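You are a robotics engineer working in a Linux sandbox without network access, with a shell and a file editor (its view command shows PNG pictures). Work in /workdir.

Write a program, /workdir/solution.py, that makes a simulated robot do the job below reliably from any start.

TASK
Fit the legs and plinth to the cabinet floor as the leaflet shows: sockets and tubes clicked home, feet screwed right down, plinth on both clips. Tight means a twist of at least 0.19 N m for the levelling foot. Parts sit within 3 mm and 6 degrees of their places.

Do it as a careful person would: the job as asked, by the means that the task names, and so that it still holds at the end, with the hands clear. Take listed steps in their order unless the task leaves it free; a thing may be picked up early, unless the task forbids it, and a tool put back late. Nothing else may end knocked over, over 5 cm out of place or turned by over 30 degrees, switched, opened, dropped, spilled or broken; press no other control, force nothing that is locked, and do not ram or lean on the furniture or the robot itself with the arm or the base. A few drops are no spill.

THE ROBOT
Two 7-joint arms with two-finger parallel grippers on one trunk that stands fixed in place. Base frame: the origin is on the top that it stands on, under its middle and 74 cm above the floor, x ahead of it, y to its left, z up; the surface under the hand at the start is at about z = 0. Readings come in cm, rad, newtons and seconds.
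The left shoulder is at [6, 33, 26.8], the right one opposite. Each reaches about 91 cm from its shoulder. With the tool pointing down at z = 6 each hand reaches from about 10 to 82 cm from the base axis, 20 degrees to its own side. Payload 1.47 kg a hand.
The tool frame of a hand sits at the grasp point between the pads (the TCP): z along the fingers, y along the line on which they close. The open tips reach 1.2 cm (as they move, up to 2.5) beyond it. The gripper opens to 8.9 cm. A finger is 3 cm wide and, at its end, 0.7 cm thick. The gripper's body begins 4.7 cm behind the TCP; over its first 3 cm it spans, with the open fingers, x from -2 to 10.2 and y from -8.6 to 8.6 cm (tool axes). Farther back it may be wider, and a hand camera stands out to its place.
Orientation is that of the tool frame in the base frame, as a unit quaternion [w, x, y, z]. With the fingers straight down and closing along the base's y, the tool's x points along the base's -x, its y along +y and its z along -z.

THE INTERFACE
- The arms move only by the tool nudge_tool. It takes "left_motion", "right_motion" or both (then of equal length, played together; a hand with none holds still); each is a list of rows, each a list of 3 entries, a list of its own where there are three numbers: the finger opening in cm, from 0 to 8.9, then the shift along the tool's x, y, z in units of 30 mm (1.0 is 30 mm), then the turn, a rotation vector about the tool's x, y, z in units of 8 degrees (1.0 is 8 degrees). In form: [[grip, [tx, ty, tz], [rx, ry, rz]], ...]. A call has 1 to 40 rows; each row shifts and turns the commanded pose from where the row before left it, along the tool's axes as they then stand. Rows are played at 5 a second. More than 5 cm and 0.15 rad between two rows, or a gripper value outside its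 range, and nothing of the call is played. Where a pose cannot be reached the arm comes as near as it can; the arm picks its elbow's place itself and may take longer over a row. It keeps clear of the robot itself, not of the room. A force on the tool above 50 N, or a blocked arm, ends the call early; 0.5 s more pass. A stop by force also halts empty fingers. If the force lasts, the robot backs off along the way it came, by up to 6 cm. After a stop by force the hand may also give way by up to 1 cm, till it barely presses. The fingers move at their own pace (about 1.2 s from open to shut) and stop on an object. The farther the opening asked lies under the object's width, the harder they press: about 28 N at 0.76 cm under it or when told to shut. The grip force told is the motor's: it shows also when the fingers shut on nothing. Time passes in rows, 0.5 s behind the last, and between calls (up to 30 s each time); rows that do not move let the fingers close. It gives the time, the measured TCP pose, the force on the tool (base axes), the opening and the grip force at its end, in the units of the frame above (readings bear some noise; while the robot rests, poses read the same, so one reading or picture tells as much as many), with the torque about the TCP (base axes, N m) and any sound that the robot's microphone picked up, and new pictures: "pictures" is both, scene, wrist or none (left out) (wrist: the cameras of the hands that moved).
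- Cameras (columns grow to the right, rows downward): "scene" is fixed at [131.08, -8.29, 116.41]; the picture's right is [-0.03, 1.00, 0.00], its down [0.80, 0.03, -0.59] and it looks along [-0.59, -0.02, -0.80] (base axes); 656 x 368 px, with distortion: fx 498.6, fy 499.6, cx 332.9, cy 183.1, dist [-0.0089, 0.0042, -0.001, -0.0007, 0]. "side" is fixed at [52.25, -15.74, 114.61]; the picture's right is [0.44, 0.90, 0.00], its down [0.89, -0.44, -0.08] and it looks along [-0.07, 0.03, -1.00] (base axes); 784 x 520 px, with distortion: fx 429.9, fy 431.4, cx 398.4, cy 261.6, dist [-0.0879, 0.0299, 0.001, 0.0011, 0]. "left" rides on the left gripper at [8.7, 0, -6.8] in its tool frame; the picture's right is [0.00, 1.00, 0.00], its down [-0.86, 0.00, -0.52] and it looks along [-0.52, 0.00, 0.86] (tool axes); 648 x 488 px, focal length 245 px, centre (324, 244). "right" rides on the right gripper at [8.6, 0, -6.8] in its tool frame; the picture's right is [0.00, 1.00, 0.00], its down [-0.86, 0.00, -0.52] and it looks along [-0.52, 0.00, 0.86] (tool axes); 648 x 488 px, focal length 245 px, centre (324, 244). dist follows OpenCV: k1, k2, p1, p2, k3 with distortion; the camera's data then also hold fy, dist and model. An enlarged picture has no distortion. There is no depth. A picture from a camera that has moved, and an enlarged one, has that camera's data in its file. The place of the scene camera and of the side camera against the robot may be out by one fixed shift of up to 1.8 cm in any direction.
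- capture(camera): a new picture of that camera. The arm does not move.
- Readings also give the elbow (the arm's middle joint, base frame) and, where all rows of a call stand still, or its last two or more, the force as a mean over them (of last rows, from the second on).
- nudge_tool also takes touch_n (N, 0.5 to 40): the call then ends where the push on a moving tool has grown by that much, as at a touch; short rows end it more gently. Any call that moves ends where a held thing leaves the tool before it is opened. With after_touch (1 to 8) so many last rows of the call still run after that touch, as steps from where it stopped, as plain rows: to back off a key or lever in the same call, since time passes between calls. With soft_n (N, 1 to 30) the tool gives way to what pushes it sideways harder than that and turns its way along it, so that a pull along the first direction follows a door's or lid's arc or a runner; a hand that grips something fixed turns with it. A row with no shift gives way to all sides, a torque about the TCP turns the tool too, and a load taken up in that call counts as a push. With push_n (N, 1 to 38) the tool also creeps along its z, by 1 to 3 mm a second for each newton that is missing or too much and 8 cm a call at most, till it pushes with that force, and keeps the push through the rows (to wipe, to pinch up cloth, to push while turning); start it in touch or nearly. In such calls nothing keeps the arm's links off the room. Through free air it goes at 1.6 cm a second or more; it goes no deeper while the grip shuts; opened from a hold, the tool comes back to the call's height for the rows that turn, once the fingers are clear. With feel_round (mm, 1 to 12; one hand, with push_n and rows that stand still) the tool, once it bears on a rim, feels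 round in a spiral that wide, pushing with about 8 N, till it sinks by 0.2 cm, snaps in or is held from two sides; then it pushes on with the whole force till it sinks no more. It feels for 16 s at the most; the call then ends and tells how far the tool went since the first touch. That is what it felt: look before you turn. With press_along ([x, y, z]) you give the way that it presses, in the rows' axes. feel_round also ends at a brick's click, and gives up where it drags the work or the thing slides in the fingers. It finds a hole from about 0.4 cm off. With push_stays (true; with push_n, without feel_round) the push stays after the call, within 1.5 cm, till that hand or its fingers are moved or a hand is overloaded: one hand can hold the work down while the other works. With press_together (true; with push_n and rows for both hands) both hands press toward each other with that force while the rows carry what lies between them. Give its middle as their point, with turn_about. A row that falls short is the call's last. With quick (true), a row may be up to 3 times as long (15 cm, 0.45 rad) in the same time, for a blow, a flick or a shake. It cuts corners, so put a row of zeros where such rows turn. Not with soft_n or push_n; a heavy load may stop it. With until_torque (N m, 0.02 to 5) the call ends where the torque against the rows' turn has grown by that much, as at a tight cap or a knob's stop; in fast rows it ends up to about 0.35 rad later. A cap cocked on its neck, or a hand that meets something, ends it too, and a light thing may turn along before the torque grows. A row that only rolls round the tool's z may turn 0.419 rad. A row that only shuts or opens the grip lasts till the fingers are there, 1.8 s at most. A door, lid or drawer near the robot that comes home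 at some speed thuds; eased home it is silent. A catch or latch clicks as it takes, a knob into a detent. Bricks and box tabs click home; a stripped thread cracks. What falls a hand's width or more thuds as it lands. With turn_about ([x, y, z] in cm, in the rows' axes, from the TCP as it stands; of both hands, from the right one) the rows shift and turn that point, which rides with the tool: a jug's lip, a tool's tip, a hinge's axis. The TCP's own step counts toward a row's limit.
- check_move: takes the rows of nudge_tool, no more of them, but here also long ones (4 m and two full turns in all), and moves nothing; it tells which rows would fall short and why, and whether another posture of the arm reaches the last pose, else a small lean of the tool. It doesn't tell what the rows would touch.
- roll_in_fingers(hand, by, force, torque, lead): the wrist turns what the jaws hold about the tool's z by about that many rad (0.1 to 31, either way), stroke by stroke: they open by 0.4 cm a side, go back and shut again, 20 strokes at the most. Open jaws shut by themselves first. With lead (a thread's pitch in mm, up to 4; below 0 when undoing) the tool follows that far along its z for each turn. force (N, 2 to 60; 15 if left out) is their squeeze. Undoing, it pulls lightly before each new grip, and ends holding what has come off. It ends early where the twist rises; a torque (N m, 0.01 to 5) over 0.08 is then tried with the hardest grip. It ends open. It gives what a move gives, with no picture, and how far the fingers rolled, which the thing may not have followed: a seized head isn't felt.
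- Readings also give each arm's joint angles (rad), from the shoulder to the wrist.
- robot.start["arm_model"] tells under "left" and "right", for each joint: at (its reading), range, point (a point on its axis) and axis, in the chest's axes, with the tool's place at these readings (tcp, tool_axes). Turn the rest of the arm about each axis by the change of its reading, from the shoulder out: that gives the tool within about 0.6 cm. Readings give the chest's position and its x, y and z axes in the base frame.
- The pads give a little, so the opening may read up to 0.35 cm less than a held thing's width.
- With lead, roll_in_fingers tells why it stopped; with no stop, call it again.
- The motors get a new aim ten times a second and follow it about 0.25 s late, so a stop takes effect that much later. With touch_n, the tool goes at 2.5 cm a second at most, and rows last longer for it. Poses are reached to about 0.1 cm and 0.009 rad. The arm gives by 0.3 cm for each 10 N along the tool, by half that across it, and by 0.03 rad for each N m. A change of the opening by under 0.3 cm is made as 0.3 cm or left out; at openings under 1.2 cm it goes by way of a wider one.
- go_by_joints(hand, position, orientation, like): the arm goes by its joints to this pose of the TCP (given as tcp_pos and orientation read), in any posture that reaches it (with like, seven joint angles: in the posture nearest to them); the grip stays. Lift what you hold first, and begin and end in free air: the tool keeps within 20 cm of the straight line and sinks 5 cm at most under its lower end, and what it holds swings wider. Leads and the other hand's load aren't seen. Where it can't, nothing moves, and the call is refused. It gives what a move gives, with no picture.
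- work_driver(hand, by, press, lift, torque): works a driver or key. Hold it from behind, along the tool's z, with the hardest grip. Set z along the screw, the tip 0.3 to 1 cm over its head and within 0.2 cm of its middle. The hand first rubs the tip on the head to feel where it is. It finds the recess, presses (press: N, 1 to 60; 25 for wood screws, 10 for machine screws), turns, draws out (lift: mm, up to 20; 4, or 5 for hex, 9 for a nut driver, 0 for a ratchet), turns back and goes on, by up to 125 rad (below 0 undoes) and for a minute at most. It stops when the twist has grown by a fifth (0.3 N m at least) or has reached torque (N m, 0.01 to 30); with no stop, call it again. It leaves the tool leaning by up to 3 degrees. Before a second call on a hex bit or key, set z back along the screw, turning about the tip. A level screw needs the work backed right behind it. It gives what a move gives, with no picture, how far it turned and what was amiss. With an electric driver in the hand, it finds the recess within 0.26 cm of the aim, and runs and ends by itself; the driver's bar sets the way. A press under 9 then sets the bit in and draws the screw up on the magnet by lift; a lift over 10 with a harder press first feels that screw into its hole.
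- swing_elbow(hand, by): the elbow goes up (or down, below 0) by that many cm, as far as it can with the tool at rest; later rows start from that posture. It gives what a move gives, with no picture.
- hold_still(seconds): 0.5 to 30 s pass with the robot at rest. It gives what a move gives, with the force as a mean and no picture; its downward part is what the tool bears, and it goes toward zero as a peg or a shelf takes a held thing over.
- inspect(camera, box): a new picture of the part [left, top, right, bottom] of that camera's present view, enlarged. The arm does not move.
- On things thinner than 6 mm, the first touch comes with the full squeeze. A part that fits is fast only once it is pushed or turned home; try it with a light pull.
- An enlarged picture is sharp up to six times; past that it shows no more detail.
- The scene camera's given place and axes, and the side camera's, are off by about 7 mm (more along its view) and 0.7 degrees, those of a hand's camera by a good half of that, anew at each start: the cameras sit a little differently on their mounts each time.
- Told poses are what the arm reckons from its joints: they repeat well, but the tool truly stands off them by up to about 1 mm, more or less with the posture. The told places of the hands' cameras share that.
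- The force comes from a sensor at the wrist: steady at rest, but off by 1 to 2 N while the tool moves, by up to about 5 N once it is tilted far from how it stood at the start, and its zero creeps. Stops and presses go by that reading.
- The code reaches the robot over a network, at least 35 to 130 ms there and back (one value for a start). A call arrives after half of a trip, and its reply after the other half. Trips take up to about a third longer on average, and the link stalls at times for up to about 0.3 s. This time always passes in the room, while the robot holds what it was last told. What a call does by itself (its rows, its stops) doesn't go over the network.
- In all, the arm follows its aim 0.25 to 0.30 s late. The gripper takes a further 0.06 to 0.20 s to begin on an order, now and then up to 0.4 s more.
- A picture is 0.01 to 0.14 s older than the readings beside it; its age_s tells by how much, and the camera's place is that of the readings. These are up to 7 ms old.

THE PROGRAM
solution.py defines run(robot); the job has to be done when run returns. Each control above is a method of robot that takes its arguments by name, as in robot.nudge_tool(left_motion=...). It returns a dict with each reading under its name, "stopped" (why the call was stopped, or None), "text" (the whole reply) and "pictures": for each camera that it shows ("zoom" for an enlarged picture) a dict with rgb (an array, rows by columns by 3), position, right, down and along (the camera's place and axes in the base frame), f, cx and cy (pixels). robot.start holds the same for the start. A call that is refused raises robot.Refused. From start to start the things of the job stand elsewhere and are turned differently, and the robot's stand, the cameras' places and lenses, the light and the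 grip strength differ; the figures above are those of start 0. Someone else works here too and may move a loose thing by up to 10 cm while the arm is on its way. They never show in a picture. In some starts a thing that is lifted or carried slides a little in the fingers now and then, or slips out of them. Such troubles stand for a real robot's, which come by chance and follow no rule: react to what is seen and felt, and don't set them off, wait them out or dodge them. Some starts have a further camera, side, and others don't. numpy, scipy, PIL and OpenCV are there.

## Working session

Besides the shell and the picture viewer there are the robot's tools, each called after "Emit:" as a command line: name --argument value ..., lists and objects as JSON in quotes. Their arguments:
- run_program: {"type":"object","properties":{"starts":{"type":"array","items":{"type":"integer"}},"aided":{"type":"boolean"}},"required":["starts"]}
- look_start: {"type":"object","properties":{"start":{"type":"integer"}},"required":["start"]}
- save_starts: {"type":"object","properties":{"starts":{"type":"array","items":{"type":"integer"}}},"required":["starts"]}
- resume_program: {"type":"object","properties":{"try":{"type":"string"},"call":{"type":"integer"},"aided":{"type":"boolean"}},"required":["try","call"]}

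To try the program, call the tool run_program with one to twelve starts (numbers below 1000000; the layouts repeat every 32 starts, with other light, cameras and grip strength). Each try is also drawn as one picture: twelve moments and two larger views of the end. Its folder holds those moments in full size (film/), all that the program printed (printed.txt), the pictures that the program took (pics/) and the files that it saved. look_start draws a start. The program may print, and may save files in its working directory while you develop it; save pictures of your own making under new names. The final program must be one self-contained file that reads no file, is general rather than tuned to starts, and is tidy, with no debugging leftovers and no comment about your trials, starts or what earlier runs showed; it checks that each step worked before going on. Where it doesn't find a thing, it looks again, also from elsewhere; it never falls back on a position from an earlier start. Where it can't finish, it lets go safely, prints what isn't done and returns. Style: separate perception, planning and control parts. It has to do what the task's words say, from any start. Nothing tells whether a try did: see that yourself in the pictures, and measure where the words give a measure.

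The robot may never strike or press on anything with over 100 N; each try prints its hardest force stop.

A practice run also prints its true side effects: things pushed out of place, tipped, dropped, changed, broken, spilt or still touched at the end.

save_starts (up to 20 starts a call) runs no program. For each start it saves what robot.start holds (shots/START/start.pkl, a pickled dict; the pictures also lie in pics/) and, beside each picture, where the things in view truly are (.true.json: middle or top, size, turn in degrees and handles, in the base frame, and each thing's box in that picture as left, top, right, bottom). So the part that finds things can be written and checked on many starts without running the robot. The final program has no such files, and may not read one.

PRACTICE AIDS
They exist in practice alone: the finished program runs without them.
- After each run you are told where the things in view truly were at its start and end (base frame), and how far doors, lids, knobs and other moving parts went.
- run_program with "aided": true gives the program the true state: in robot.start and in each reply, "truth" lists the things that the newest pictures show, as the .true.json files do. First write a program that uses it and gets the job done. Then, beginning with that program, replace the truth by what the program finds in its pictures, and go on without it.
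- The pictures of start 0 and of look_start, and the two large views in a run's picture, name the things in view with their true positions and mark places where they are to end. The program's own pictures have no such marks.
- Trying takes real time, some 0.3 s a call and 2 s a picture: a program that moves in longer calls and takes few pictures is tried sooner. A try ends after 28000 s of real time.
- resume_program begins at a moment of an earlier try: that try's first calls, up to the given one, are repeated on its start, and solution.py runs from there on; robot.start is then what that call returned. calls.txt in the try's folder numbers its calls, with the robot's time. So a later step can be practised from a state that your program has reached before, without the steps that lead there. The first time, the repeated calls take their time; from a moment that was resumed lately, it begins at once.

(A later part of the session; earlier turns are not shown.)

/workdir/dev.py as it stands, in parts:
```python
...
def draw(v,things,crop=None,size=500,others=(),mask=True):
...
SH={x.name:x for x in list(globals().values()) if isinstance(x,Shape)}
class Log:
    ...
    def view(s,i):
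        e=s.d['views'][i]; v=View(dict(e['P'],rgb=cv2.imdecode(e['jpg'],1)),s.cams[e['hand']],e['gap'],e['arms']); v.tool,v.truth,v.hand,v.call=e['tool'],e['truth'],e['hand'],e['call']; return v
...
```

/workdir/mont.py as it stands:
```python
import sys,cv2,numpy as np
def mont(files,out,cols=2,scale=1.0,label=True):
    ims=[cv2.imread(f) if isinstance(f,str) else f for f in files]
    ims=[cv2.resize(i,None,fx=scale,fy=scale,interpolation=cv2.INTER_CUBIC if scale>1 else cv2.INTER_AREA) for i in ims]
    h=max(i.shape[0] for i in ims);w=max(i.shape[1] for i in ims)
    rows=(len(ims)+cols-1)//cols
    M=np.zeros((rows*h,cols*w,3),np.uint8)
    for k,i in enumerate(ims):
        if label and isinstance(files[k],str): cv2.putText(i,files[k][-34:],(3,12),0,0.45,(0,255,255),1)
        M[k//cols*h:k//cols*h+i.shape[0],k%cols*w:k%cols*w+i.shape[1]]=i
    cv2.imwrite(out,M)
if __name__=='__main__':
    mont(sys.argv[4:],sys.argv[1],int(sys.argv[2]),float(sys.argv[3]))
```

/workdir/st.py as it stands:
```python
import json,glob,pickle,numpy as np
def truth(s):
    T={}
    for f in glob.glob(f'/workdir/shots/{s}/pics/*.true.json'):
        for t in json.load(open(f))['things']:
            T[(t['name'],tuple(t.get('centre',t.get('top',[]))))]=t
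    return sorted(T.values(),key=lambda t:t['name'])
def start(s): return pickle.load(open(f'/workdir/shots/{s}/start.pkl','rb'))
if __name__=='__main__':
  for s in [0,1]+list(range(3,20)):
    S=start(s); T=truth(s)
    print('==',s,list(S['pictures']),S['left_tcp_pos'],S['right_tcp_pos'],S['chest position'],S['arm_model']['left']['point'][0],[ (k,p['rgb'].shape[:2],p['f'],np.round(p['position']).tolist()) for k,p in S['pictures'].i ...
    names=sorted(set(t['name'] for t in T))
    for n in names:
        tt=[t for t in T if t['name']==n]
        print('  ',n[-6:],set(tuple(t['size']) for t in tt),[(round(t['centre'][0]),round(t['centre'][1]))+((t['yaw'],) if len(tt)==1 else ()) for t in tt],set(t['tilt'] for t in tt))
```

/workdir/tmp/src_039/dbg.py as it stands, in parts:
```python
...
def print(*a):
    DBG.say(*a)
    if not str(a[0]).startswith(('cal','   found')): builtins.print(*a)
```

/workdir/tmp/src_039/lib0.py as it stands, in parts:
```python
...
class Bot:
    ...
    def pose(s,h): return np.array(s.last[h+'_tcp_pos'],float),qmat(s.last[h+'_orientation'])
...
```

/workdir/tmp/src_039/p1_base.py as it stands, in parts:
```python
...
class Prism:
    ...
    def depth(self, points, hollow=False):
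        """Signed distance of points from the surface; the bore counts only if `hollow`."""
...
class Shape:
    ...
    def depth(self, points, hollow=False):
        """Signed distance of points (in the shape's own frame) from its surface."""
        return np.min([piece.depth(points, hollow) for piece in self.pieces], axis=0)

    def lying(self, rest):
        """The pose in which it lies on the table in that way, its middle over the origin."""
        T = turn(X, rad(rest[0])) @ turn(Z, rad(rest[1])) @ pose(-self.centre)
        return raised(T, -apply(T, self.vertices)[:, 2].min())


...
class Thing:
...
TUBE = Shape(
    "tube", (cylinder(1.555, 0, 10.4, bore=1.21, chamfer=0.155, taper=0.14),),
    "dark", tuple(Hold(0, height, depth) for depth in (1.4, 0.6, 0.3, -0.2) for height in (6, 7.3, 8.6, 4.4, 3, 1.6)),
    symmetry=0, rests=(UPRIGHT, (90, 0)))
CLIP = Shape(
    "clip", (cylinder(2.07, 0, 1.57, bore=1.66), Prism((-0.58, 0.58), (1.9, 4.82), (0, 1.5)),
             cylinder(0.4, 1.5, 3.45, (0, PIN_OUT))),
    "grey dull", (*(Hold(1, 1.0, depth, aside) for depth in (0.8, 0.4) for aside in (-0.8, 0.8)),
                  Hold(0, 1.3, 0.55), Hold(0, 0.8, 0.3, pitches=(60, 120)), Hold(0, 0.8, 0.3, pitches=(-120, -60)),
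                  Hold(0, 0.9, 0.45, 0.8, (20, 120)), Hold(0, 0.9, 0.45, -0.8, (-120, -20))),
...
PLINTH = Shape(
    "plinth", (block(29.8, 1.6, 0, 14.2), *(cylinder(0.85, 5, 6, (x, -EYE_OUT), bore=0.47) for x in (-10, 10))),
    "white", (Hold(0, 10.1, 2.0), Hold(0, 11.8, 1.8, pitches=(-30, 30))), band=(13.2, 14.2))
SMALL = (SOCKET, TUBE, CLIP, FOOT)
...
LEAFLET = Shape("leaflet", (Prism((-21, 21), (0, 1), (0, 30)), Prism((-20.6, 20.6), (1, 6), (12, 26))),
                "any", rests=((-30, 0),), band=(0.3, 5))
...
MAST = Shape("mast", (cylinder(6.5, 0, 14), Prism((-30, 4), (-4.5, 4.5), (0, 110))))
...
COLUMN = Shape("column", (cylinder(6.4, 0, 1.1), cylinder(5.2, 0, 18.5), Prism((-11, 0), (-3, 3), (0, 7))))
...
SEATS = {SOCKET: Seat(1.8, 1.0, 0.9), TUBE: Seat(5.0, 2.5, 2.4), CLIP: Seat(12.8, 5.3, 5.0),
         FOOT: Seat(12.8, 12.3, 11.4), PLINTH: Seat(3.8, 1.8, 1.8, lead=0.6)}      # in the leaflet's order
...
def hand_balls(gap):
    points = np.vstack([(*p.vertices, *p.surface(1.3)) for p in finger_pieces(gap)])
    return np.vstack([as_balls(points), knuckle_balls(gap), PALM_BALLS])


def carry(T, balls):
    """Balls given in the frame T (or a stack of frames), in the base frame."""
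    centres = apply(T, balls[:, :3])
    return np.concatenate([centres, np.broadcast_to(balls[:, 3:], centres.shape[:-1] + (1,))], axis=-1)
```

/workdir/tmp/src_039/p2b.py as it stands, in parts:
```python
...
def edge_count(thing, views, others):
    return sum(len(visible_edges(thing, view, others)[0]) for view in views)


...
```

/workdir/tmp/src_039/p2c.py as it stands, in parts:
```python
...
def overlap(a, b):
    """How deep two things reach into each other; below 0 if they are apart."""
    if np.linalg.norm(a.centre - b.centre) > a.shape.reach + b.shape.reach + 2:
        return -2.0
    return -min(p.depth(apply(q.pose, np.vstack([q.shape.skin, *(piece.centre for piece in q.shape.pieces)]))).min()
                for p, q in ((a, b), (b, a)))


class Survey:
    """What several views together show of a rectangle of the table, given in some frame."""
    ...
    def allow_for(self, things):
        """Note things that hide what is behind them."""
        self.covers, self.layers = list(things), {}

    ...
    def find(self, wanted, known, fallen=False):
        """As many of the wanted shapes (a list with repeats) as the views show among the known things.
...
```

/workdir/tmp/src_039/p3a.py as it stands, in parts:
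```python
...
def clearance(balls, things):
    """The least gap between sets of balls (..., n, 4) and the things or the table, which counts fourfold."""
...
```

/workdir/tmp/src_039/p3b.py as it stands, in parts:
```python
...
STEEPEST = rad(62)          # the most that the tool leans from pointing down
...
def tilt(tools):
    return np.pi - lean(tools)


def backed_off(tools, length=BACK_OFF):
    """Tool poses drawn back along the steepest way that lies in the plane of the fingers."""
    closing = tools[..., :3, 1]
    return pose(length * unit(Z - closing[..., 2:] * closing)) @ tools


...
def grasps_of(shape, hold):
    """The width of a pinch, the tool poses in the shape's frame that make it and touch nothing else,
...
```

```bash
cd /workdir && cat show.py | cut -c1-200 && python3 show.py 3 520 039_start175:f65,f66,f67,f68,f87,f110 && grep -n "def fit_seated" -B2 -A22 src/p2*.py | cut -d- -f3- && grep -n "def fit_held" -A32 src/p2*.py | cut -d- -f3-
```

```text
exec(open('/workdir/dev.py').read())
# show.py cols size run:1,2,f3,v7 ...
ims=[]; size=int(sys.argv[2])
for a in sys.argv[3:]:
    d,l=a.split(':'); L=Log(d)
    for i in l.split(','):
        im=draw(L.view(int(i[1:])),[],mask=False) if i[0]=='v' else L.tile(int(i.lstrip('f')),size,i[0]=='f'); k=size/max(im.shape); ims.append(cv2.resize(im,None,fx=k,fy=k,interpolation=cv2.INTER_ARE
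mont(ims,'/workdir/tmp/m.png',int(sys.argv[1]),1)


src/p2b.py:161:def fit_seated(thing, views, others):
    """Fit a part in its seat. A clip may have turned on its tube: the turn that explains most edges is taken."""
    turns = rad([0, 12, -12, 25, -25, 40, -40, 60, -60] if thing.shape is CLIP else [0])
    return max((fit_resting(Thing(thing.shape, guess), views, others, 0.6) for guess in thing.pose @ turn(Z, turns)),
               key=lambda fit: (fit[1] - 0.3) * edge_count(fit[0], views, others))


def tell_ends(tube, views, others):
    """A tube clicks in only with its tapered end. Gives its pose as it is and end for end, and how well each fits."""
    ways = [tube.pose, tube.pose @ pose(2 * TUBE.centre) @ turn(X, np.pi)]
    return ways, np.array([[fit_resting(Thing(TUBE, way), [view], others, 0.4)[1] for way in ways] for view in views])
src/p2b.py:126:def fit_held(thing, tool, views, others, knocked=False):
    """Fit a thing that may have slid or turned between the fingers.

    Unless the thing has been knocked, a move has to show clearly to be believed.
    """
    def moved(seen):
        return np.linalg.norm(seen.corners - thing.corners, axis=1).max()

    def merit(fit):
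        in_sight = min(edge_count(fit[0], views, others) / max(expected, 70), 1)
        doubt = 0.04 if knocked or len(views) > 1 else 0.13
        return (fit[1] - 0.3) * in_sight - doubt * np.sqrt(min(moved(fit[0]), 3))

    def best(guesses, reach, turns=()):
        freedoms = freedoms_of(shape, axes * [[1], [0.3], [1]], turns)
        return max((fit_edges(Thing(shape, guess), views, others, freedoms, reach) for guess in guesses), key=merit)

    shape, axes, pinch, start = thing.shape, tool[:3, :3].T, tool @ pose(1.2 * Z), thing.pose
    expected, pivots = edge_count(thing, views, others), [axes[1]] + [thing.pose[:3, 2]] * (shape is SOCKET)
    if expected < 38:
        return thing, 0.0
    steady = fit_edges(thing, views, others, freedoms_of(shape, 0.3 * axes), 0.2)
    if shape is PLINTH:
        start = best(raised(start, np.arange(0, -5, -1.5)), 1.2, pivots)[0].pose
        start = best(start @ pose(np.outer(np.arange(-10, 11, 2), X)), 1.2, pivots)[0].pose
    slid = best(pinch @ pose(np.outer([0, 1, -1], X + Z)) @ inverse(pinch) @ start, 1.2)[0]
    turned = best(pinch @ turn(Y, rad([0, 7, -7, 15, -15, 25, -25])) @ inverse(pinch) @ start, 1.2, pivots)[0]
    free = best([thing.pose, slid.pose, turned.pose], 0.4, pivots)
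    print("   found steady %.2f free %.2f moved %.2f" % (steady[1], free[1], moved(free[0])), ((free[0].centre - thing.centre) @ axes.T).round(2))  #DBG
    has_moved = moved(free[0]) > 0.22 + shape.reach / 90 and merit(free) > merit(steady) + 0.06
    if shape is PLINTH:     # seen whole and from two sides, it shows small moves too
        return best([free[0].pose if has_moved else thing.pose], 0.4, pivots)
    return free if has_moved else (thing, steady[1])
```

View /workdir/tmp/m.png

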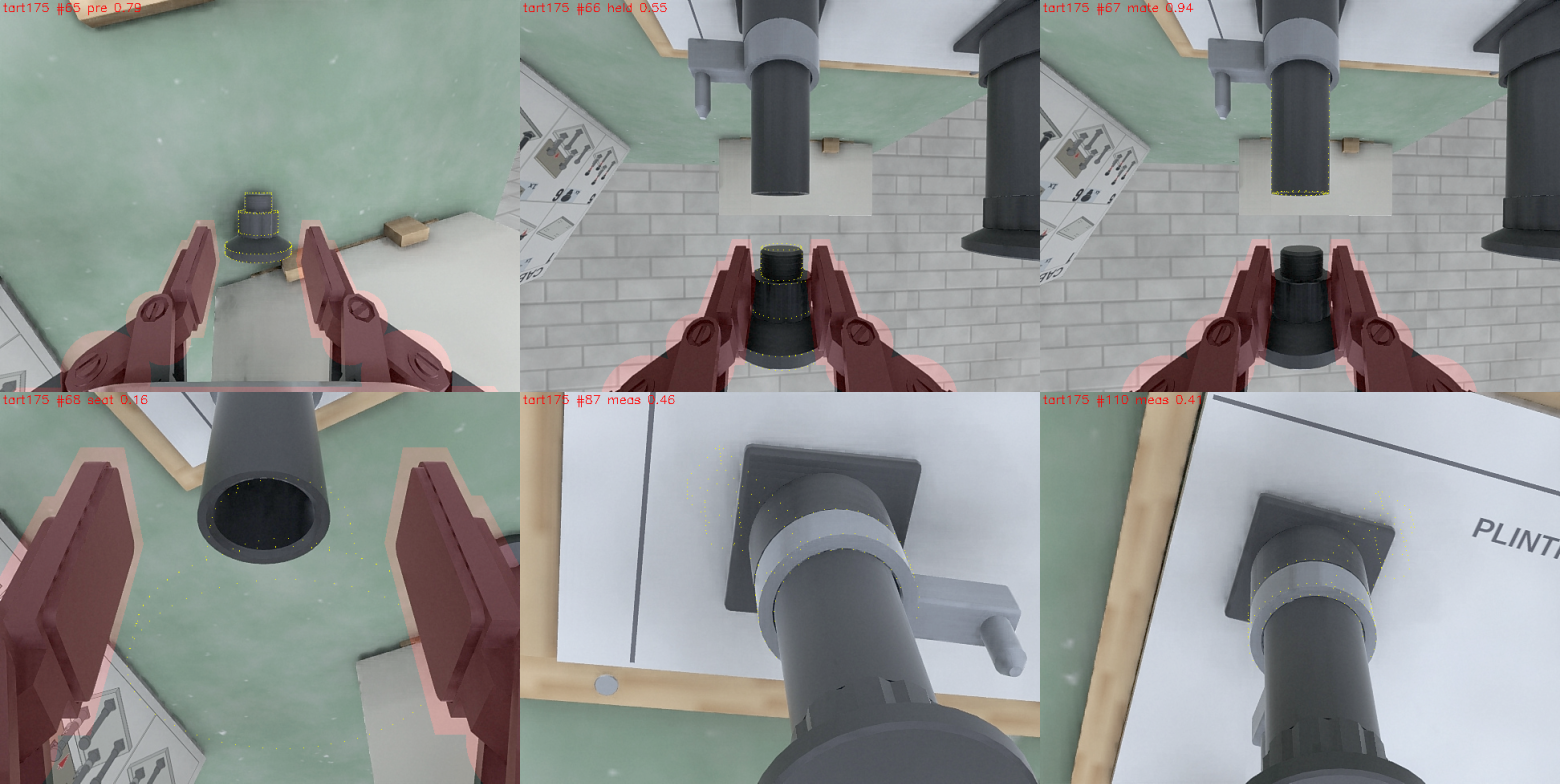

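```bash
cd /workdir && sed -n '/^class Hold/,$p' src/p1_base.py; cat tmp/fake2.py | cut -c1-240; cat runs/0[23]*/dbg.txt | grep -o "Trying again.*" | sed 's/[0-9.]\+ cm/N cm/' | cut -c1-90 | sort | uniq -c | sort -rn
```

```text
class Hold:
    """A pinch across one piece of a thing, aimed at a point on that piece's axis."""
    piece: int
    height: float           # of the point
    depth: float            # from the point to the fingertips
    aside: float = 0.0      # from the point to the middle of the pads, along the tool's x
    pitches: tuple = (-180, 180)    # how far the tool may lean from the axis, in degrees


UPRIGHT = (0, 0)


@dataclass(frozen=True, eq=False)
class Shape:
    """A kind of thing. Its z axis is upright once it is fitted, with z = 0 at its lowest point."""
    name: str
    pieces: tuple
    colours: str = ""           # the shades that it may show, by name
    holds: tuple = ()
    symmetry: int = 1           # equal turns about z; 0 for a round thing
    rests: tuple = (UPRIGHT,)   # how it can lie: leaning about x, after a turn about its z, in degrees
    tips: tuple = ()            # leans from which it tips over to a more upright rest
    band: tuple = (0.3, 11)     # the heights at which it stands out from the table
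    makeshifts: tuple = ()      # holds that serve only to get it out of a corner

    @cached_property
    def vertices(self):
        return np.vstack([p.vertices for p in self.pieces])

    @cached_property
    def centre(self):
        return (self.vertices.min(axis=0) + self.vertices.max(axis=0)) / 2

    @cached_property
    def reach(self):
        return np.linalg.norm(self.vertices - self.centre, axis=1).max()

    @cached_property
    def skin(self):
        corners = [p.vertices for p in self.pieces if not p.round]
        return np.vstack(corners + [p.surface(max(1.2, self.reach / 7)) for p in self.pieces])

    def depth(self, points, hollow=False):
        """Signed distance of points (in the shape's own frame) from its surface."""
        return np.min([piece.depth(points, hollow) for piece in self.pieces], axis=0)

    def lying(self, rest):
        """The pose in which it lies on the table in that way, its middle over the origin."""
        T = turn(X, rad(rest[0])) @ turn(Z, rad(rest[1])) @ pose(-self.centre)
        return raised(T, -apply(T, self.vertices)[:, 2].min())


@dataclass(eq=False)
class Thing:
    shape: Shape
    pose: np.ndarray

    @property
    def centre(self):
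        return apply(self.pose, self.shape.centre)

    @property
    def corners(self):
        return apply(self.pose, self.shape.vertices)

    @property
    def top(self):
        """The middle of its highest face."""
        return self.corners[self.corners[:, 2] > self.corners[:, 2].max() - 0.3].mean(axis=0)

    def depth(self, points, hollow=False):
        return self.shape.depth(apply(inverse(self.pose), points), hollow)


PANEL_TOP = 1.8
STATIONS = np.array([(10, 6), (-10, 6), (10, -9), (-10, -9)], float)    # the first two face the plinth
PEGS = np.array([(1.4, 1.4), (-1.4, 1.4), (-1.4, -1.4), (1.4, -1.4)])
HOLES = np.c_[(STATIONS[:, None] + PEGS).reshape(-1, 2), np.full(16, PANEL_TOP)]
HOLE_RADIUS = 0.43
RACK_FLOOR = 0.4
PIN_OUT, EYE_OUT = 4.25, 1.89     # from the leg's axis to the clip's pin, and on to the plinth's middle

SOCKET = Shape(
    "socket", (cylinder(2.04, 1.5, 4.1, bore=1.62, chamfer=0.18), block(4.95, 4.95, 0.95, 1.5),
               *(cylinder(0.4, 0, 0.95, tuple(at)) for at in PEGS)),
    "dark", (Hold(0, 3.1, 1.3), Hold(0, 3.5, 0.9), Hold(0, 3.7, 0.5), Hold(0, 3.1, 0.6, 0.8, (30, 90)),
             Hold(1, 1.2, 0.8)),
    symmetry=4, rests=(UPRIGHT, (100, 0), (180, 0)))
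TUBE = Shape(
    "tube", (cylinder(1.555, 0, 10.4, bore=1.21, chamfer=0.155, taper=0.14),),
    "dark", tuple(Hold(0, height, depth) for depth in (1.4, 0.6, 0.3, -0.2) for height in (6, 7.3, 8.6, 4.4, 3, 1.6)),
    symmetry=0, rests=(UPRIGHT, (90, 0)))
CLIP = Shape(
    "clip", (cylinder(2.07, 0, 1.57, bore=1.66), Prism((-0.58, 0.58), (1.9, 4.82), (0, 1.5)),
             cylinder(0.4, 1.5, 3.45, (0, PIN_OUT))),
    "grey dull", (*(Hold(1, 1.0, depth, aside) for depth in (0.8, 0.4) for aside in (-0.8, 0.8)),
                  Hold(0, 1.3, 0.55), Hold(0, 0.8, 0.3, pitches=(60, 120)), Hold(0, 0.8, 0.3, pitches=(-120, -60)),
                  Hold(0, 0.9, 0.45, 0.8, (20, 120)), Hold(0, 0.9, 0.45, -0.8, (-120, -20))),
    rests=(UPRIGHT, (160, 0), (90, 108), (90, -108)), tips=((35, 0), (50, 0), (45, 108), (45, -108)),
    makeshifts=tuple(Hold(2, 2.6, 0.7, aside, (-70, 70)) for aside in (-0.9, 0, 0.9)))
BY_THE_PIN = Hold(2, 2.6, 0.5, 0.8), Hold(2, 2.6, 0.1, 0.8)
FOOT = Shape(
    "foot", (cylinder(2.79, 4.3, 4.9), cylinder(1.68, 1.54, 3.2), cylinder(1.12, 0, 1.54),
             cylinder(2.78, 3.2, 4.3, taper=1.1)),
    "dark", (Hold(0, 4.6, 1.2), Hold(0, 4.6, 0.6), Hold(1, 2.0, 0.45, 0.9), Hold(1, 2.0, 0.45, -0.9)),
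    symmetry=0, rests=(UPRIGHT, (68, 0), (180, 0)), tips=((90, 0),))
PLINTH = Shape(
    "plinth", (block(29.8, 1.6, 0, 14.2), *(cylinder(0.85, 5, 6, (x, -EYE_OUT), bore=0.47) for x in (-10, 10))),
    "white", (Hold(0, 10.1, 2.0), Hold(0, 11.8, 1.8, pitches=(-30, 30))), band=(13.2, 14.2))
SMALL = (SOCKET, TUBE, CLIP, FOOT)
RACK = Shape("rack", tuple(Prism((4.5 * side, 7.5 * side), (-2.4, 2.4), (0, 2.5)) for side in (-1, 1)))
PANEL = Shape("panel", (block(30, 27, 0, PANEL_TOP), block(33.4, 30.4, 0, 1.4)))
LEAFLET = Shape("leaflet", (Prism((-21, 21), (0, 1), (0, 30)), Prism((-20.6, 20.6), (1, 6), (12, 26))),
                "any", rests=((-30, 0),), band=(0.3, 5))
EASEL = Shape("top and back of the leaflet", (Prism((-23, 23), (12, 45), (0, 28.5)),))     # hands keep out of it
MAST = Shape("mast", (cylinder(6.5, 0, 14), Prism((-30, 4), (-4.5, 4.5), (0, 110))))
BEHIND = Shape("things behind the mast", (Prism((-50, -5), (-25, 0), (0, 20)),))
COLUMN = Shape("column", (cylinder(6.4, 0, 1.1), cylinder(5.2, 0, 18.5), Prism((-11, 0), (-3, 3), (0, 7))))

HOLE_GROUP = Shape("holes", tuple(cylinder(HOLE_RADIUS, -0.01, 0, tuple(at)) for at in PEGS))
LEGS = Shape("legs", tuple(cylinder(*size, tuple(at)) for at in STATIONS
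                           for size in ((1.555, 6.6, 12.8), (2.79, 15.7, 16.3))))

# In the panel's frame: the table's front edge, the part of the table that is searched, and what lies beyond its end.
TABLE_EDGE = -20
BENCH = (-66, -26), (62, 62)
BEYOND = Shape("room", (Prism((-90, -62), (-70, 70), (0, 100)),))
UNSEEN = Shape("unseen things", (Prism((30, 120), (-90, 90), (0, 27)),))


@dataclass(frozen=True)
class Seat:
    """Heights of a part's lowest point as it is fitted."""
    mouth: float    # where it begins to enter
    rest: float     # how far it sinks without force
    home: float
    lead: float = 3.0   # how far above the mouth it is lined up

    @property
    def stroke(self):
        return self.mouth + self.lead - self.rest


SEATS = {SOCKET: Seat(1.8, 1.0, 0.9), TUBE: Seat(5.0, 2.5, 2.4), CLIP: Seat(12.8, 5.3, 5.0),
         FOOT: Seat(12.8, 12.3, 11.4), PLINTH: Seat(3.8, 1.8, 1.8, lead=0.6)}      # in the leaflet's order
THREAD_PITCH = 0.3
TIGHT = 0.28        # N m

FULL_OPEN = 8.9


def tip_reach(gap):
    """How far the fingertips reach beyond the TCP: the fingers swing on parallel links."""
    return np.sqrt(5.5 ** 2 - (3.55 - (FULL_OPEN - gap) / 2) ** 2) - 3.0


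@lru_cache(maxsize=None)
def finger_pieces(gap):
    tip, pieces = tip_reach(gap), []
    for side in (-1, 1):
        face, pad, back = side * (gap / 2 + np.array([0, 0.7, 1.35]))
        pieces += [Prism((-1.5, 1.5), (face, pad), (tip - 4.1, tip)),
                   Prism((-0.8, 0.8), (pad, back), (tip - 4.3, tip - 0.85))]
    return pieces


def knuckle_balls(gap):
    tip = tip_reach(gap)
    links = [(-0.7, 1.2, -4.7, 1.0), (0.7, 1.2, -4.7, 1.0), (0, 2.4, -6.1, 1.35), (0, 3.3, -7.8, 1.3)]
    return np.array([(x, side * (gap / 2 + y), tip + z, r) for side in (-1, 1) for x, y, z, r in links])


PALM = Prism((-2.5, 2.5), (-5.2, 5.2), (-9, -5.0))

# Balls (x, y, z, radius) that wrap the robot with some room to spare.
PALM_BALLS = np.array(
    [(x, y, -5.9, 1.3) for x in (-1.2, 1.2) for y in (-4.2, -2.1, 0, 2.1, 4.2)]
    + [(0, y, -8.2, 3.0) for y in (-2.8, 0, 2.8)]
    + [(0, -1.8, -12, 3.7), (0, 1.8, -12, 3.7), (0, 0, -16.5, 5.0), (-4, 0, -10, 2.8),
       (4.6, 0, -11.6, 1.8), (6.8, 0, -10, 1.8), (9.3, 0, -8, 2.9)])
UPPER_ARM_BALLS = np.array([(0, 0, 0, 6.5), (0, 7, 0, 5.4), (0, 7, 5, 5.4), (0, 7, 10, 5.4),
                            (0, 0, 8, 5.8), (0, 0, 11, 5.8), (0, 0, 15, 5.9), (0, 0, 20, 5.9)])
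FOREARM_BALLS = np.array([(0, -6.5, 0, 5.8), (0, 2.5, 0, 5.8), (-7, -6.5, 4, 5.8),
                          (-7.75, 0, 6, 6), (-7.75, 0, 14, 5.6), (-7.75, 0, 22, 5.8), (-7.75, -5, 27, 4.5)])
WRIST_BALLS = np.array([(0, -5, 0, 5.8), (0, 3.5, 0, 5.8), (-7.6, 0, -3, 6), (-7.6, 0, 3, 5.3)])


def as_balls(points):
    return np.c_[points, np.zeros(len(points))]


@lru_cache(maxsize=None)
def hand_balls(gap):
    points = np.vstack([(*p.vertices, *p.surface(1.3)) for p in finger_pieces(gap)])
    return np.vstack([as_balls(points), knuckle_balls(gap), PALM_BALLS])


def carry(T, balls):
    """Balls given in the frame T (or a stack of frames), in the base frame."""
    centres = apply(T, balls[:, :3])
    return np.concatenate([centres, np.broadcast_to(balls[:, 3:], centres.shape[:-1] + (1,))], axis=-1)
src=open('/workdir/tmp/fake.py').read().split("def one(d)")[0]; exec(src)
RUNS=sorted(d.split('/')[-2] for d in glob.glob('/workdir/runs/0[23][05679]_*/dbg.pkl') if d.split('/')[-2][:3]>='025')
def gap(a,b): return min(p.depth(apply(q.pose,q.shape.skin)).min() for p,q in((a,b),(b,a)))
def shaken(seed):
    rng=np.random.default_rng(seed)
    while True:
        d=RUNS[rng.integers(len(RUNS))]
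        try: F=world(d)
        except Exception: continue
        if not F.missing and not F.placed: break
    Pn=F.panels['right']
    for t in F.loose(SMALL):
        for _ in range(30):
            c=t.centre*(1,1,0); n=Thing(t.shape,pose(c+[*rng.normal(0,2.5,2),0])@turn(Z,rng.uniform(0,7))@pose(-c)@t.pose)
            if min(gap(n,o) for o in F.without(t))>1.2 and apply(inverse(Pn),n.corners)[:,1].min()>-19.5: t.pose=n.pose; break
    return d,F
def one(seed):
    OUT.clear(); t=time.time(); d,F=shaken(seed)
    try: F.work()
    except Setback as e: OUT.insert(0,'FAIL %s %s'%(e,[(x.centre.round().tolist(),round(np.degrees(heading(x.pose)))) for x in F.loose([F.to_do[0][0]])]))
    O=[o for o in OUT if not o.startswith('staged')]
    if O or len(OUT)>4: P(seed,d,'%.0fs'%(time.time()-t),len(OUT)-len(O),' | '.join(O[:4]),flush=True)
if __name__=='__main__':
    with Pool(2) as p: p.map(one,range(int(sys.argv[1]),int(sys.argv[2])),1)
     42 Trying again: a tube is not where it was.
     34 Trying again: the tube has left the fingers.
     20 Trying again: no clip can be taken where it lies.
     18 Trying again: the clip has left the fingers.
     17 Trying again: no loose clip was found.
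     15 Trying again: no loose plinth was found.
     15 Trying again: a socket is not where it was.
     14 Trying again: the right arm cannot reach its goal.
     13 Trying again: the robot refused go_by_joints: it found no way there; nothing moved.
     12 Trying again: there is no place to set the clip down.
     12 Trying again: the socket has left the fingers.
     11 Trying again: a clip's pin does not point at the plinth's side.
      8 Trying again: the foot has left the fingers.
      7 Trying again: there is no room for a hand over the socket.
      7 Trying again: the left hand cannot get to its goal.
      7 Trying again: the clip cannot be brought to its place as it is held.
      7 Trying again: no tube can be taken where it lies.
      7 Trying again: no loose tube was found.
      7 Trying again: no foot can be taken where it lies.
      6 Trying again: the plinth is not on both pins.
      6 Trying again: no way was found to bring a foot to its place.
      5 Trying again: there is no room for the hand.
      5 Trying again: the plinth has left the fingers.
      4 Trying again: a clip is not where it was.
      3 Trying again: the tube has to be taken another way.
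      3 Trying again: a foot is not where it was.
      2 Trying again: the socket has to be taken another way.
      2 Trying again: the right arm stopped on its way (stopped (right hand): the force on the too
      2 Trying again: the right arm has no clear way.
      2 Trying again: the fingers met something on their way to the tube.
      1 Trying again: the tube does not go into its place.
      1 Trying again: the tube did not click.
      1 Trying again: the tube cannot be brought to its place as it is held.
      1 Trying again: the right hand cannot get to its goal.
      1 Trying again: the left arm stopped on its way (stopped (left hand): the held thing left th
      1 Trying again: the foot is not in its place.
      1 Trying again: the foot does not go into its place.
      1 Trying again: the fingers shut to N cm on the clip.
      1 Trying again: the clip is not on its tube.
      1 Trying again: the clip has to be taken another way.
      1 Trying again: a plinth is not where it was.
```

```bash
cd /workdir && cat > tmp/selfhit.py <<'EOF'
exec(open('/workdir/dev.py').read())
for sh in SMALL:
    for rest in sh.rests+sh.tips:
        t=Thing(sh,sh.lying(rest)); o=[]
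        for h in sh.holds+sh.makeshifts:
            w,G,f=grasps_of(sh,h)
            T=t.pose@G; T=T[tilt(T)<STEEPEST]
            if len(T): T=T[clearance(carry(T,hand_balls(w)),[])>0]
            if not len(T): o.append('-'); continue
            way=np.array([backed_off(T,l) for l in np.arange(.5,5,.5)])
            r=[]
            for s in (2,.8,.5):
                b=carry(way,hand_balls(w+s)); r.append(int(((t.depth(b[...,:3])-b[...,3]).min(axis=(0,2))<0.05).sum()))
            o.append('%d:%s'%(len(T),'/'.join(map(str,r))) if any(r) else str(len(T)))
        if sh is not TUBE or any(':' in x for x in o): print(sh.name,rest,' '.join(o))
EOF
python3 tmp/selfhit.py
```

```text
socket (0, 0) 36 540 540 180 20
socket (100, 0) - 42:0/34/38 80 15 28
socket (180, 0) - - - - 60
tube (0, 0) 576 612 612 216 180 - 576 612 612 576 288 252:72/72/72 612 612 612 576 288 252 612 612 612 576 288 252
clip (0, 0) 3 3 9 14 138 - - 90 48 302 162 374
clip (160, 0) 15 16 17 18 16 3 5 - - - - -
clip (90, 108) - - - - 12 18 18 11 11 - - -
clip (90, -108) - - - - 12 18 18 10 10 - - -
clip (35, 0) 20 21 22 23 166:0/8/12 15 9 63 52 320 162 320
clip (50, 0) 23 23 26 25 150:12/30/30 21 15 54:0/4/4 48:0/4/4 276 162 276
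clip (45, 108) - - 6 6 70 11 8 27 21 248 136 270
clip (45, -108) - - 6 6 64 11 8 26 20 245 136 269
foot (0, 0) 540 468 - -
foot (68, 0) 116 115 28 28
foot (180, 0) - - 468 396
foot (90, 0) 112 120 119 125
```

```bash
cd /workdir && cat src/p2c.py; grep -n "class Log" -A16 dev.py | cut -c1-260; grep -n "^def " dev.py | cut -c1-160
```

```text
CELL, LAYER = 0.33, 0.5     # the grain of the survey's maps, across and upward
BACKWARD = cv2.WARP_INVERSE_MAP | cv2.INTER_LINEAR


@lru_cache(maxsize=None)
def marks(shape, rest):
    """Points just inside and just outside a shape that lies at the origin."""
    thing, rng, off = Thing(shape, shape.lying(rest)), np.random.default_rng(0), 0.5 + shape.reach / 25
    corners = apply(thing.pose, shape.vertices)
    low, high = corners.min(axis=0) - 2 * off, corners.max(axis=0) + 2 * off
    points = rng.uniform((*low[:2], shape.band[0]), (*high[:2], min(shape.band[1], high[2] - 2 * off)), (60000, 3))
    depth = thing.depth(points, hollow=shape is CLIP)
    outside = points[(depth > off) & (depth < 2 * off)][:600]
    beside = ~hidden_by(thing, outside, 1e3 * Z, 0.3) & ~hidden_by(thing, outside, -1e3 * Z, 0.3)
    return points[(depth < -0.15) & (depth > -off)][:90], outside[beside][:90]


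def has_gone(thing, view, others):
    """Whether the view shows bare table where the thing should be."""
    points = apply(thing.pose @ inverse(thing.shape.lying(UPRIGHT)), marks(thing.shape, UPRIGHT)[0])
    points = points[view.shows(points)]
    for other in others:
        points = points[~hidden_by(other, points, view.pose[:3, 3], 0.2)]
    return len(points) > 40 and sample(view.likeness["any"], view.project(points)[0][None]).mean() < 55


def overlap(a, b):
    """How deep two things reach into each other; below 0 if they are apart."""
    if np.linalg.norm(a.centre - b.centre) > a.shape.reach + b.shape.reach + 2:
        return -2.0
    return -min(p.depth(apply(q.pose, np.vstack([q.shape.skin, *(piece.centre for piece in q.shape.pieces)]))).min()
                for p, q in ((a, b), (b, a)))


class Survey:
    """What several views together show of a rectangle of the table, given in some frame."""

    def __init__(self, views, frame, low, high):
        self.views, self.frame = views, frame @ pose([*low, 0])
        self.size = tuple((np.subtract(high, low) / CELL).astype(int).tolist())
        self.covers, self.layers = [], {}

    def allow_for(self, things):
        """Note things that hide what is behind them."""
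        self.covers, self.layers = list(things), {}

    def layer(self, colour, number):
        """A map of how well the views agree that there is something of this colour at one height."""
        if (colour, number) not in self.layers:
            height, votes, weights = number * LAYER, 0.25, 0.5
            columns, rows = np.meshgrid(*(CELL * np.arange(n, dtype=np.float32) for n in self.size), sparse=True)
            for view in self.views:
                T, eye = inverse(view.pose) @ self.frame, apply(inverse(self.frame), view.pose[:3, 3]).tolist()
                lens = np.c_[view.focal * np.eye(3, 2), [*view.middle, 1]]
                warp = lens @ np.c_[CELL * T[:3, :2], apply(T, height * Z)]
                like, weight = (cv2.warpPerspective(image, warp, self.size, flags=BACKWARD)
                                for image in (view.likeness[colour], view.open_sight))
                for thing in self.covers:
                    corners = apply(inverse(self.frame) @ thing.pose, thing.shape.vertices)
                    if corners[:, 2].max() > height:
                        stretch = (eye[2] - height) / np.clip(eye[2] - corners[:, 2:], 2, eye[2] - height)
                        blank_hull(weight, (eye + (corners - eye) * stretch)[:, :2] / CELL)
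                far = ((columns - eye[0]) ** 2 + (rows - eye[1]) ** 2 + eye[2] ** 2) / 45 ** 2
                weight /= np.maximum(far * far, 1)
                votes, weights = votes + weight * like / 100, weights + weight
            self.layers[colour, number] = (votes / weights) ** 3
        return self.layers[colour, number]

    def mean_at(self, colour, points, beyond):
        """A map of the mean agreement at these offsets from each cell; off the map it is `beyond`."""
        total = np.zeros(self.size[::-1], np.float32)
        for x, y, number in np.round(points / (CELL, CELL, LAYER)).astype(int):
            to, source = ((slice(max(b, 0), min(b, 0) or None), slice(max(a, 0), min(a, 0) or None))
                          for a, b in ((-x, -y), (x, y)))
            total[to] += self.layer(colour, number)[source] - beyond
        return total / len(points) + beyond

    def candidates(self, shape, colour, rest, floor):
        """The places where the shape may lie with this lean, the likeliest first."""
        inside, outside = marks(shape, rest)
        full_turn = 2 * np.pi / (1 if rest[0] % 180 else shape.symmetry or np.inf)
        spins = raised(turn(Z, spaced(0, full_turn, 0.8 / shape.reach + 0.02)), floor)
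        best, best_spin = np.zeros(self.size[::-1], np.float32), np.zeros(self.size[::-1], int)
        for number, spin in enumerate(spins):
            score = self.mean_at(colour, apply(spin, inside), 0) - self.mean_at(colour, apply(spin, outside), 1)
            best_spin[score > best] = number
            best = np.maximum(best, score)
        peaks = np.argwhere((best == ndimage.maximum_filter(best, 9)) & (best > 0.2))
        for y, x in sorted(peaks, key=lambda cell: -best[tuple(cell)]):
            yield Thing(shape, self.frame @ pose([x * CELL, y * CELL, 0]) @ spins[best_spin[y, x]] @ shape.lying(rest))

    def refine(self, thing, others, leaning=False):
        """Fit the thing to the nearest views; gives it and the share of its edges found."""
        middle = thing.centre[None]
        views = sorted((view for view in self.views if view.shows(middle)[0]),
                       key=lambda view: np.linalg.norm(view.pose[:3, 3] - middle)
                       + 50 * any(hidden_by(cover, middle, view.pose[:3, 3], 0)[0] for cover in self.covers))[:6]
        flat = fit_resting(thing, views, others, 0.3 + thing.shape.reach / 14)
        propped = fit_leaning(flat[0], views, others) if leaning else flat
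        return propped if propped[1] > flat[1] + 0.1 else flat

    def find(self, wanted, known, fallen=False):
        """As many of the wanted shapes (a list with repeats) as the views show among the known things.

        Things that have `fallen` may also lie on the panel, or lean on something.
        """
        def is_free(thing, things):
            return thing.corners[:, 2].min() > -0.4 and all(overlap(thing, other) < 0.5 for other in things)

        guesses, tall = [], [thing for thing in known if not (fallen and thing.shape is PANEL)]
        for shape in dict.fromkeys(wanted):
            floors = {RACK_FLOOR if shape is PLINTH else 0.0, *[0.0, PANEL_TOP] * fallen}
            for way in itertools.product(shape.colours.split()[:1 + fallen], shape.rests, floors):
                free = (thing for thing in self.candidates(shape, *way) if is_free(thing, tall))
                guesses += itertools.islice(free, 6 + len(wanted))
        guesses += [Thing(PLINTH, thing.pose @ turn(Z, np.pi)) for thing in guesses if thing.shape is PLINTH]
        guesses, missing, found = [self.refine(thing, tall) for thing in guesses], list(wanted), []
        open_guesses = (thing for thing, share in sorted(guesses, key=lambda guess: -guess[1])
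                        if share > 0.28 and thing.shape in missing and is_free(thing, tall + found))
        for thing in itertools.islice(open_guesses, 8 + 2 * len(wanted)):
            thing, share = self.refine(thing, known + found, fallen)
            print("   found", thing.shape.name, thing.centre.round(1), round(np.degrees(lean(thing.pose))), round(share, 2)) if 0.42 < share < 0.7 else 0  #DBG
            if share > 0.5 and is_free(thing, known + found):
                found.append(thing)
                missing.remove(thing.shape)
        return found


def find_perched(shape, views, panel, known):
    """A part that has come to rest on the work, at any slant and height; or None."""
    def evidence_in(view, colour):
        evidence = view.open_sight * (np.float32(0.03) * view.likeness[colour] - 2)
        for thing in others:
            for piece in thing.shape.pieces * (thing.shape in SMALL):
                blank_hull(evidence, view.project(apply(thing.pose, piece.vertices))[0])
        return evidence

    def support(points):
        return sum(sample(evidence, view.project(points)[0]) for evidence, view in zip(maps, views))

    def backing(thing):
        return support(apply(thing.pose, body)[None]).mean() / len(views) * (thing.centre[2] > PANEL_TOP + 0.7)

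    others, rng = [thing for thing in known if thing.shape is not PANEL], np.random.default_rng(0)
    maps = [evidence_in(view, shape.colours.split()[-1]) for view in views]
    spots = apply(panel, rng.uniform((-18, -17, PANEL_TOP + 1), (18, 16, 18), (400, 400, 3)))
    spots = spots.reshape(-1, 3)[np.argsort(-support(spots).ravel())[:200]]
    poses = pose(spots, Rotation.random(24, rng).as_matrix()[:, None])      # each row is improved by itself
    body = apply(inverse(shape.lying(UPRIGHT)), marks(shape, UPRIGHT)[0])
    for spread in (1, 0.7, 0.5, 0.3, 0.15, 0):
        merits = support(apply(poses.reshape(-1, 4, 4), body - shape.centre)).sum(axis=1).reshape(poses.shape[:2])
        shifts, turns = rng.normal(0, spread, (2, 120, 3))
        trials = pose(0.5 * shifts, Rotation.from_rotvec(turns / shape.reach).as_matrix())
        poses = poses[np.arange(len(poses)), merits.argmax(axis=1), None] @ trials
    guesses = [Thing(shape, T @ pose(-shape.centre)) for T in poses[np.argsort(-merits.max(axis=1))[:16], 0]]
    fits = [fit_edges(guess, views, others, freedoms_of(shape, (X, Y, Z), (X, Y, Z)), 1.0) for guess in guesses]
    thing, share = fit_leaning(max(fits, key=lambda fit: fit[1] + backing(fit[0]))[0], views, others)
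    print("   found perched", thing.centre.round(1), round(np.degrees(lean(thing.pose))), "%.2f %.2f" % (share, backing(thing)))  #DBG
    return thing if share > 0.5 and backing(thing) > 0.25 else None
50:class Log:
51-    def __init__(s,d):
52-        s.d=pickle.load(open(glob.glob(f'/workdir/runs/{d}/dbg.pkl')[0],'rb')); s.cams={h:Camera(**{k:c[k] for k in('told','error','white')}) for h,c in s.d['end']['cams'].items()}; s.fits=s.d['fits']; s.name=d
53-    def view(s,i):
54-        e=s.d['views'][i]; v=View(dict(e['P'],rgb=cv2.imdecode(e['jpg'],1)),s.cams[e['hand']],e['gap'],e['arms']); v.tool,v.truth,v.hand,v.call=e['tool'],e['truth'],e['hand'],e['call']; return v
55-    def fit(s,i):
56-        f=s.fits[i]; U=lambda p:Thing(SH[p[0]],p[1]); return s.view(f['view']),U(f['a']),U(f['b']),[U(o) for o in f['others']]
57-    def tile(s,i,size=400,full=False):
58-        v,a,b,O=s.fit(i); im=draw(v,[b],None if full else b,size,[o for o in O if o.shape in SEATS]); cv2.putText(im,'%s #%d %s %.2f'%(s.name[-7:],i,s.fits[i]['tag'],s.fits[i]['share']),(3,14),0,.5,(0,0,255),1); return im
7:def toolof(r,h): return pose(r[h+'_tcp_pos'],Rotation.from_quat(np.roll(r[h+'_orientation'],-1)).as_matrix())
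8:def campose(P): return pose(P['position'],np.array([P['right'],P['down'],P['along']]).T)
9:def survey_log(s):
18:def calibrated(s):
23:def oldview(f,h):
27:def draw(v,things,crop=None,size=500,others=(),mask=True):
40:def true_thing(t):
44:def truths(T): return [true_thing(t) for t in T if t['name'] in NAMES]
45:def centred(v,T,sh): return min([t for t in T if t.shape is sh],key=lambda t:np.linalg.norm(v.project(t.centre)[0]-v.size/2))
47:def run_truth(d):
```

```bash
cd /workdir && cat src/p2b.py | sed -n 1,125p; cat > tmp/ph.py <<'EOF'
exec(open('/workdir/dev.py').read())
L=Log('039_start175'); N=L.d['notes'][-1]; V=[L.view(i) for i in N['views']]; T=[Thing(SH[a],b) for a,b in N['things']]
r=np.full(2,26); S=Survey(V,pose(N['middle']*(1,1,0)),-r,r); S.allow_for([t for t in T if t.shape in (MAST,COLUMN,LEAFLET,PLINTH,*SMALL)])
F=S.find([CLIP],T,True); builtins.print([(f.centre,edge_count(f,V,T),edge_count(f,V,[]),max(overlap(f,o) for o in T)) for f in F],len(V))
if F: mont([draw(v,F,F[0],380,[t for t in T if t.shape in SEATS]) for v in V[:4]],'/workdir/tmp/m.png',4,1)
EOF
python3 tmp/ph.py
```

```text
def hidden_by(thing, points, eye, margin):
    """Which points the thing, grown by the margin, hides from the eye."""
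    rays, reach = unit(eye - points), thing.shape.reach + max(margin, 0)
    along = np.einsum("ij,ij->i", thing.centre - points, rays)
    aside = np.linalg.norm(points + along[:, None] * rays - thing.centre, axis=1)
    first, last = np.maximum(along - reach, 0.12), np.minimum(along + reach, np.linalg.norm(eye - points, axis=1))
    near = np.flatnonzero((aside < reach) & (first < last))
    steps = np.linspace(first[near], last[near], int(14 + 2 * reach)).T
    hidden = np.zeros(len(points), bool)
    if len(near):
        hidden[near] = thing.depth(points[near, None] + steps[..., None] * rays[near, None], True).min(axis=1) < margin
    return hidden


def visible_edges(thing, view, others):
    """Points on the thing's edges that the view shows, and the edges' directions."""
    eye, spacing = view.pose[:3, 3], 0.2 + thing.shape.reach / 40
    edges = [piece.edges(apply(inverse(thing.pose), eye), min(spacing, 0.3 * piece.half.max()))
             for piece in thing.shape.pieces]
    points, along = (np.vstack(column) for column in zip(*edges))
    points, along = apply(thing.pose, points), along @ thing.pose[:3, :3].T
    seen = np.flatnonzero(view.shows(points))
    for cover, margin in [(thing, -0.02)] + [(other, 0.1) for other in others]:
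        seen = seen[~hidden_by(cover, points[seen], eye, margin)]
    return points[seen], along[seen]


STEPS = 16      # samples to each side of an edge


def edge_profiles(thing, view, others, freedoms, reach):
    """For each visible edge point: the contrast across the edge within `reach`, in STEPS steps to
    each side, and by how many steps each freedom shifts the edge."""
    points, along = visible_edges(thing, view, others)
    if not len(points):
        return np.zeros((0, 2 * STEPS + 1)), np.zeros((0, len(freedoms)))
    pixels, depths = view.project(points)
    tangents = unit(view.project(points + 0.01 * along)[0] - pixels)
    normals = tangents[:, ::-1] * (1, -1)
    step = np.maximum(reach * view.focal / depths / STEPS, 0.25)[:, None]
    line = pixels[:, None] + (np.arange(-STEPS, STEPS + 1) * step)[..., None] * normals[:, None]
    across, beside = (np.maximum(step, 1) * normals)[:, None], (1.5 * np.maximum(step, 1) * tangents)[:, None]
    outer, inner = (sum(sample(view.features, line + side * across + k * beside) for k in (-1, 0, 1)) / 3
                    for side in (1, -1))
    change = (outer - inner) * (1, 1.5, 0.7)
    change[..., 0] /= 0.25 + (outer[..., 0] + inner[..., 0]) / 2
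    contrast = np.linalg.norm(change, axis=2)
    contrast *= (sample(view.open_sight, line + 3 * across) * sample(view.open_sight, line - 3 * across)) > 0.99
    moved = points + 0.01 * (freedoms[:, None, :3] + np.cross(freedoms[:, None, 3:], points - thing.centre))
    return contrast, (100 * (view.project(moved)[0] - pixels) * normals / step).sum(axis=2).T


def best_step(merit, shifts, spread, rng):
    """Search at random, ever more narrowly, for the move that puts most edges on contrast."""
    best, rows = np.zeros(shifts.shape[1]), np.arange(len(merit))
    padded = np.pad(merit, ((0, 0), (1, 1)), constant_values=np.median(merit))
    for narrowing in (1, 0.45, 0.2, 0.08):
        tries = np.vstack([best, best + narrowing * spread * rng.uniform(-1, 1, (60 * len(best), len(best)))])
        columns = np.clip(np.round(tries @ shifts.T).astype(int) + STEPS + 1, 0, 2 * STEPS + 2)
        best = tries[np.argmax(padded[rows, columns].sum(axis=1))]
    return best


def ridges(contrast):
    """Where each profile of contrast has a peak, and the peak's place to a fraction of a step."""
    left, middle, right = contrast[:, :-2], contrast[:, 1:-1], contrast[:, 2:]
    peak = (middle > left) & (middle >= right) & (left > 0) & (right > 0) & (middle > 0.06)
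    peak &= middle > 0.6 * ndimage.maximum_filter1d(contrast, STEPS // 2 + 1)[:, 1:-1]
    places = np.arange(1 - STEPS, STEPS) + (right - left) / np.maximum(4 * middle - 2 * left - 2 * right, 1e-6)
    return np.where(peak, places, 1e3)


def fit_edges(thing, views, others, freedoms, reach):
    """Move the thing by up to about `reach` so that its edges lie on those in the views.

    A freedom is a shift and a turn about the thing's middle (six numbers). Gives the moved thing
    and the share of its edges that were found.
    """
    rng, found = np.random.default_rng(0), 0.0
    for span in [reach * share for share in (1, 0.7, 0.4) if reach * share > 0.25] + [0.25, 0.2]:
        profiles = [edge_profiles(thing, view, others, freedoms, span) for view in views]
        if sum(len(contrast) for contrast, _ in profiles) < 30:
            return thing, 0.0
        contrast, shifts = (np.vstack(column) for column in zip(*profiles))
        few = slice(None, None, len(contrast) // 400 + 1)
        move = best_step(contrast[few] / (contrast[few] + 0.2), shifts[few], 0.8 * span, rng)
        places, damping = ridges(contrast), np.eye(len(move)) * (STEPS / span) ** 2
        move = np.linalg.solve(shifts.T @ shifts + 0.3 * damping, shifts.T @ shifts @ move)  # drop what no edge shows
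        for _ in range(4):
            apart = places - (shifts @ move)[:, None]
            miss = apart[np.arange(len(apart)), np.abs(apart).argmin(axis=1)]
            weighted = shifts.T * np.exp(-(miss / 3) ** 2)
            move += np.linalg.solve(weighted @ shifts + damping, weighted @ miss)
        twist = move @ freedoms
        spin = Rotation.from_rotvec(twist[3:]).as_matrix()
        thing = Thing(thing.shape, pose(thing.centre + twist[:3], spin) @ pose(-thing.centre) @ thing.pose)
        found = np.mean(np.abs(miss) < 4)
    return thing, found


def freedoms_of(shape, shifts, turns=()):
    """Shifts along and turns about these axes, the turns scaled to move the shape's ends by about 1 cm."""
    return np.array([np.r_[axis, 0, 0, 0] for axis in shifts] + [np.r_[0, 0, 0, axis / shape.reach] for axis in turns])


def fit_resting(thing, views, others, reach):
    """Fit a thing that can only slide and turn on its support."""
    spins_unseen = thing.shape.symmetry == 0 and abs(thing.pose[2, 2]) > 0.99
    return fit_edges(thing, views, others, freedoms_of(thing.shape, (X, Y), () if spins_unseen else (Z,)), reach)


def fit_leaning(thing, views, others):
    """Fit a thing that may be propped up on something, at any slant."""
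    tilts = pose(thing.centre) @ np.vstack([turn(X, rad([0, -20, 20])), turn(Y, rad([-20, 20]))]) @ pose(-thing.centre)
    freedoms = freedoms_of(thing.shape, (X, Y, Z), (X, Y, Z))
    fits = [fit_edges(Thing(thing.shape, guess), views, others, freedoms, 1.0) for guess in tilts @ thing.pose]
    return fit_edges(max(fits, key=lambda fit: fit[1])[0], views, others, freedoms, 0.5)


def edge_count(thing, views, others):
    return sum(len(visible_edges(thing, view, others)[0]) for view in views)


   found clip [30.  -0.4  1. ] 126 0.61Traceback (most recent call last):
  File "/workdir/tmp/ph.py", line 4, in <module>
    F=S.find([CLIP],T,True); builtins.print([(f.centre,edge_count(f,V,T),edge_count(f,V,[]),max(overlap(f,o) for o in T)) for f in F],len(V))
                             ^^^^^^^^
NameError: name 'builtins' is not defined. Did you forget to import 'builtins'?
```

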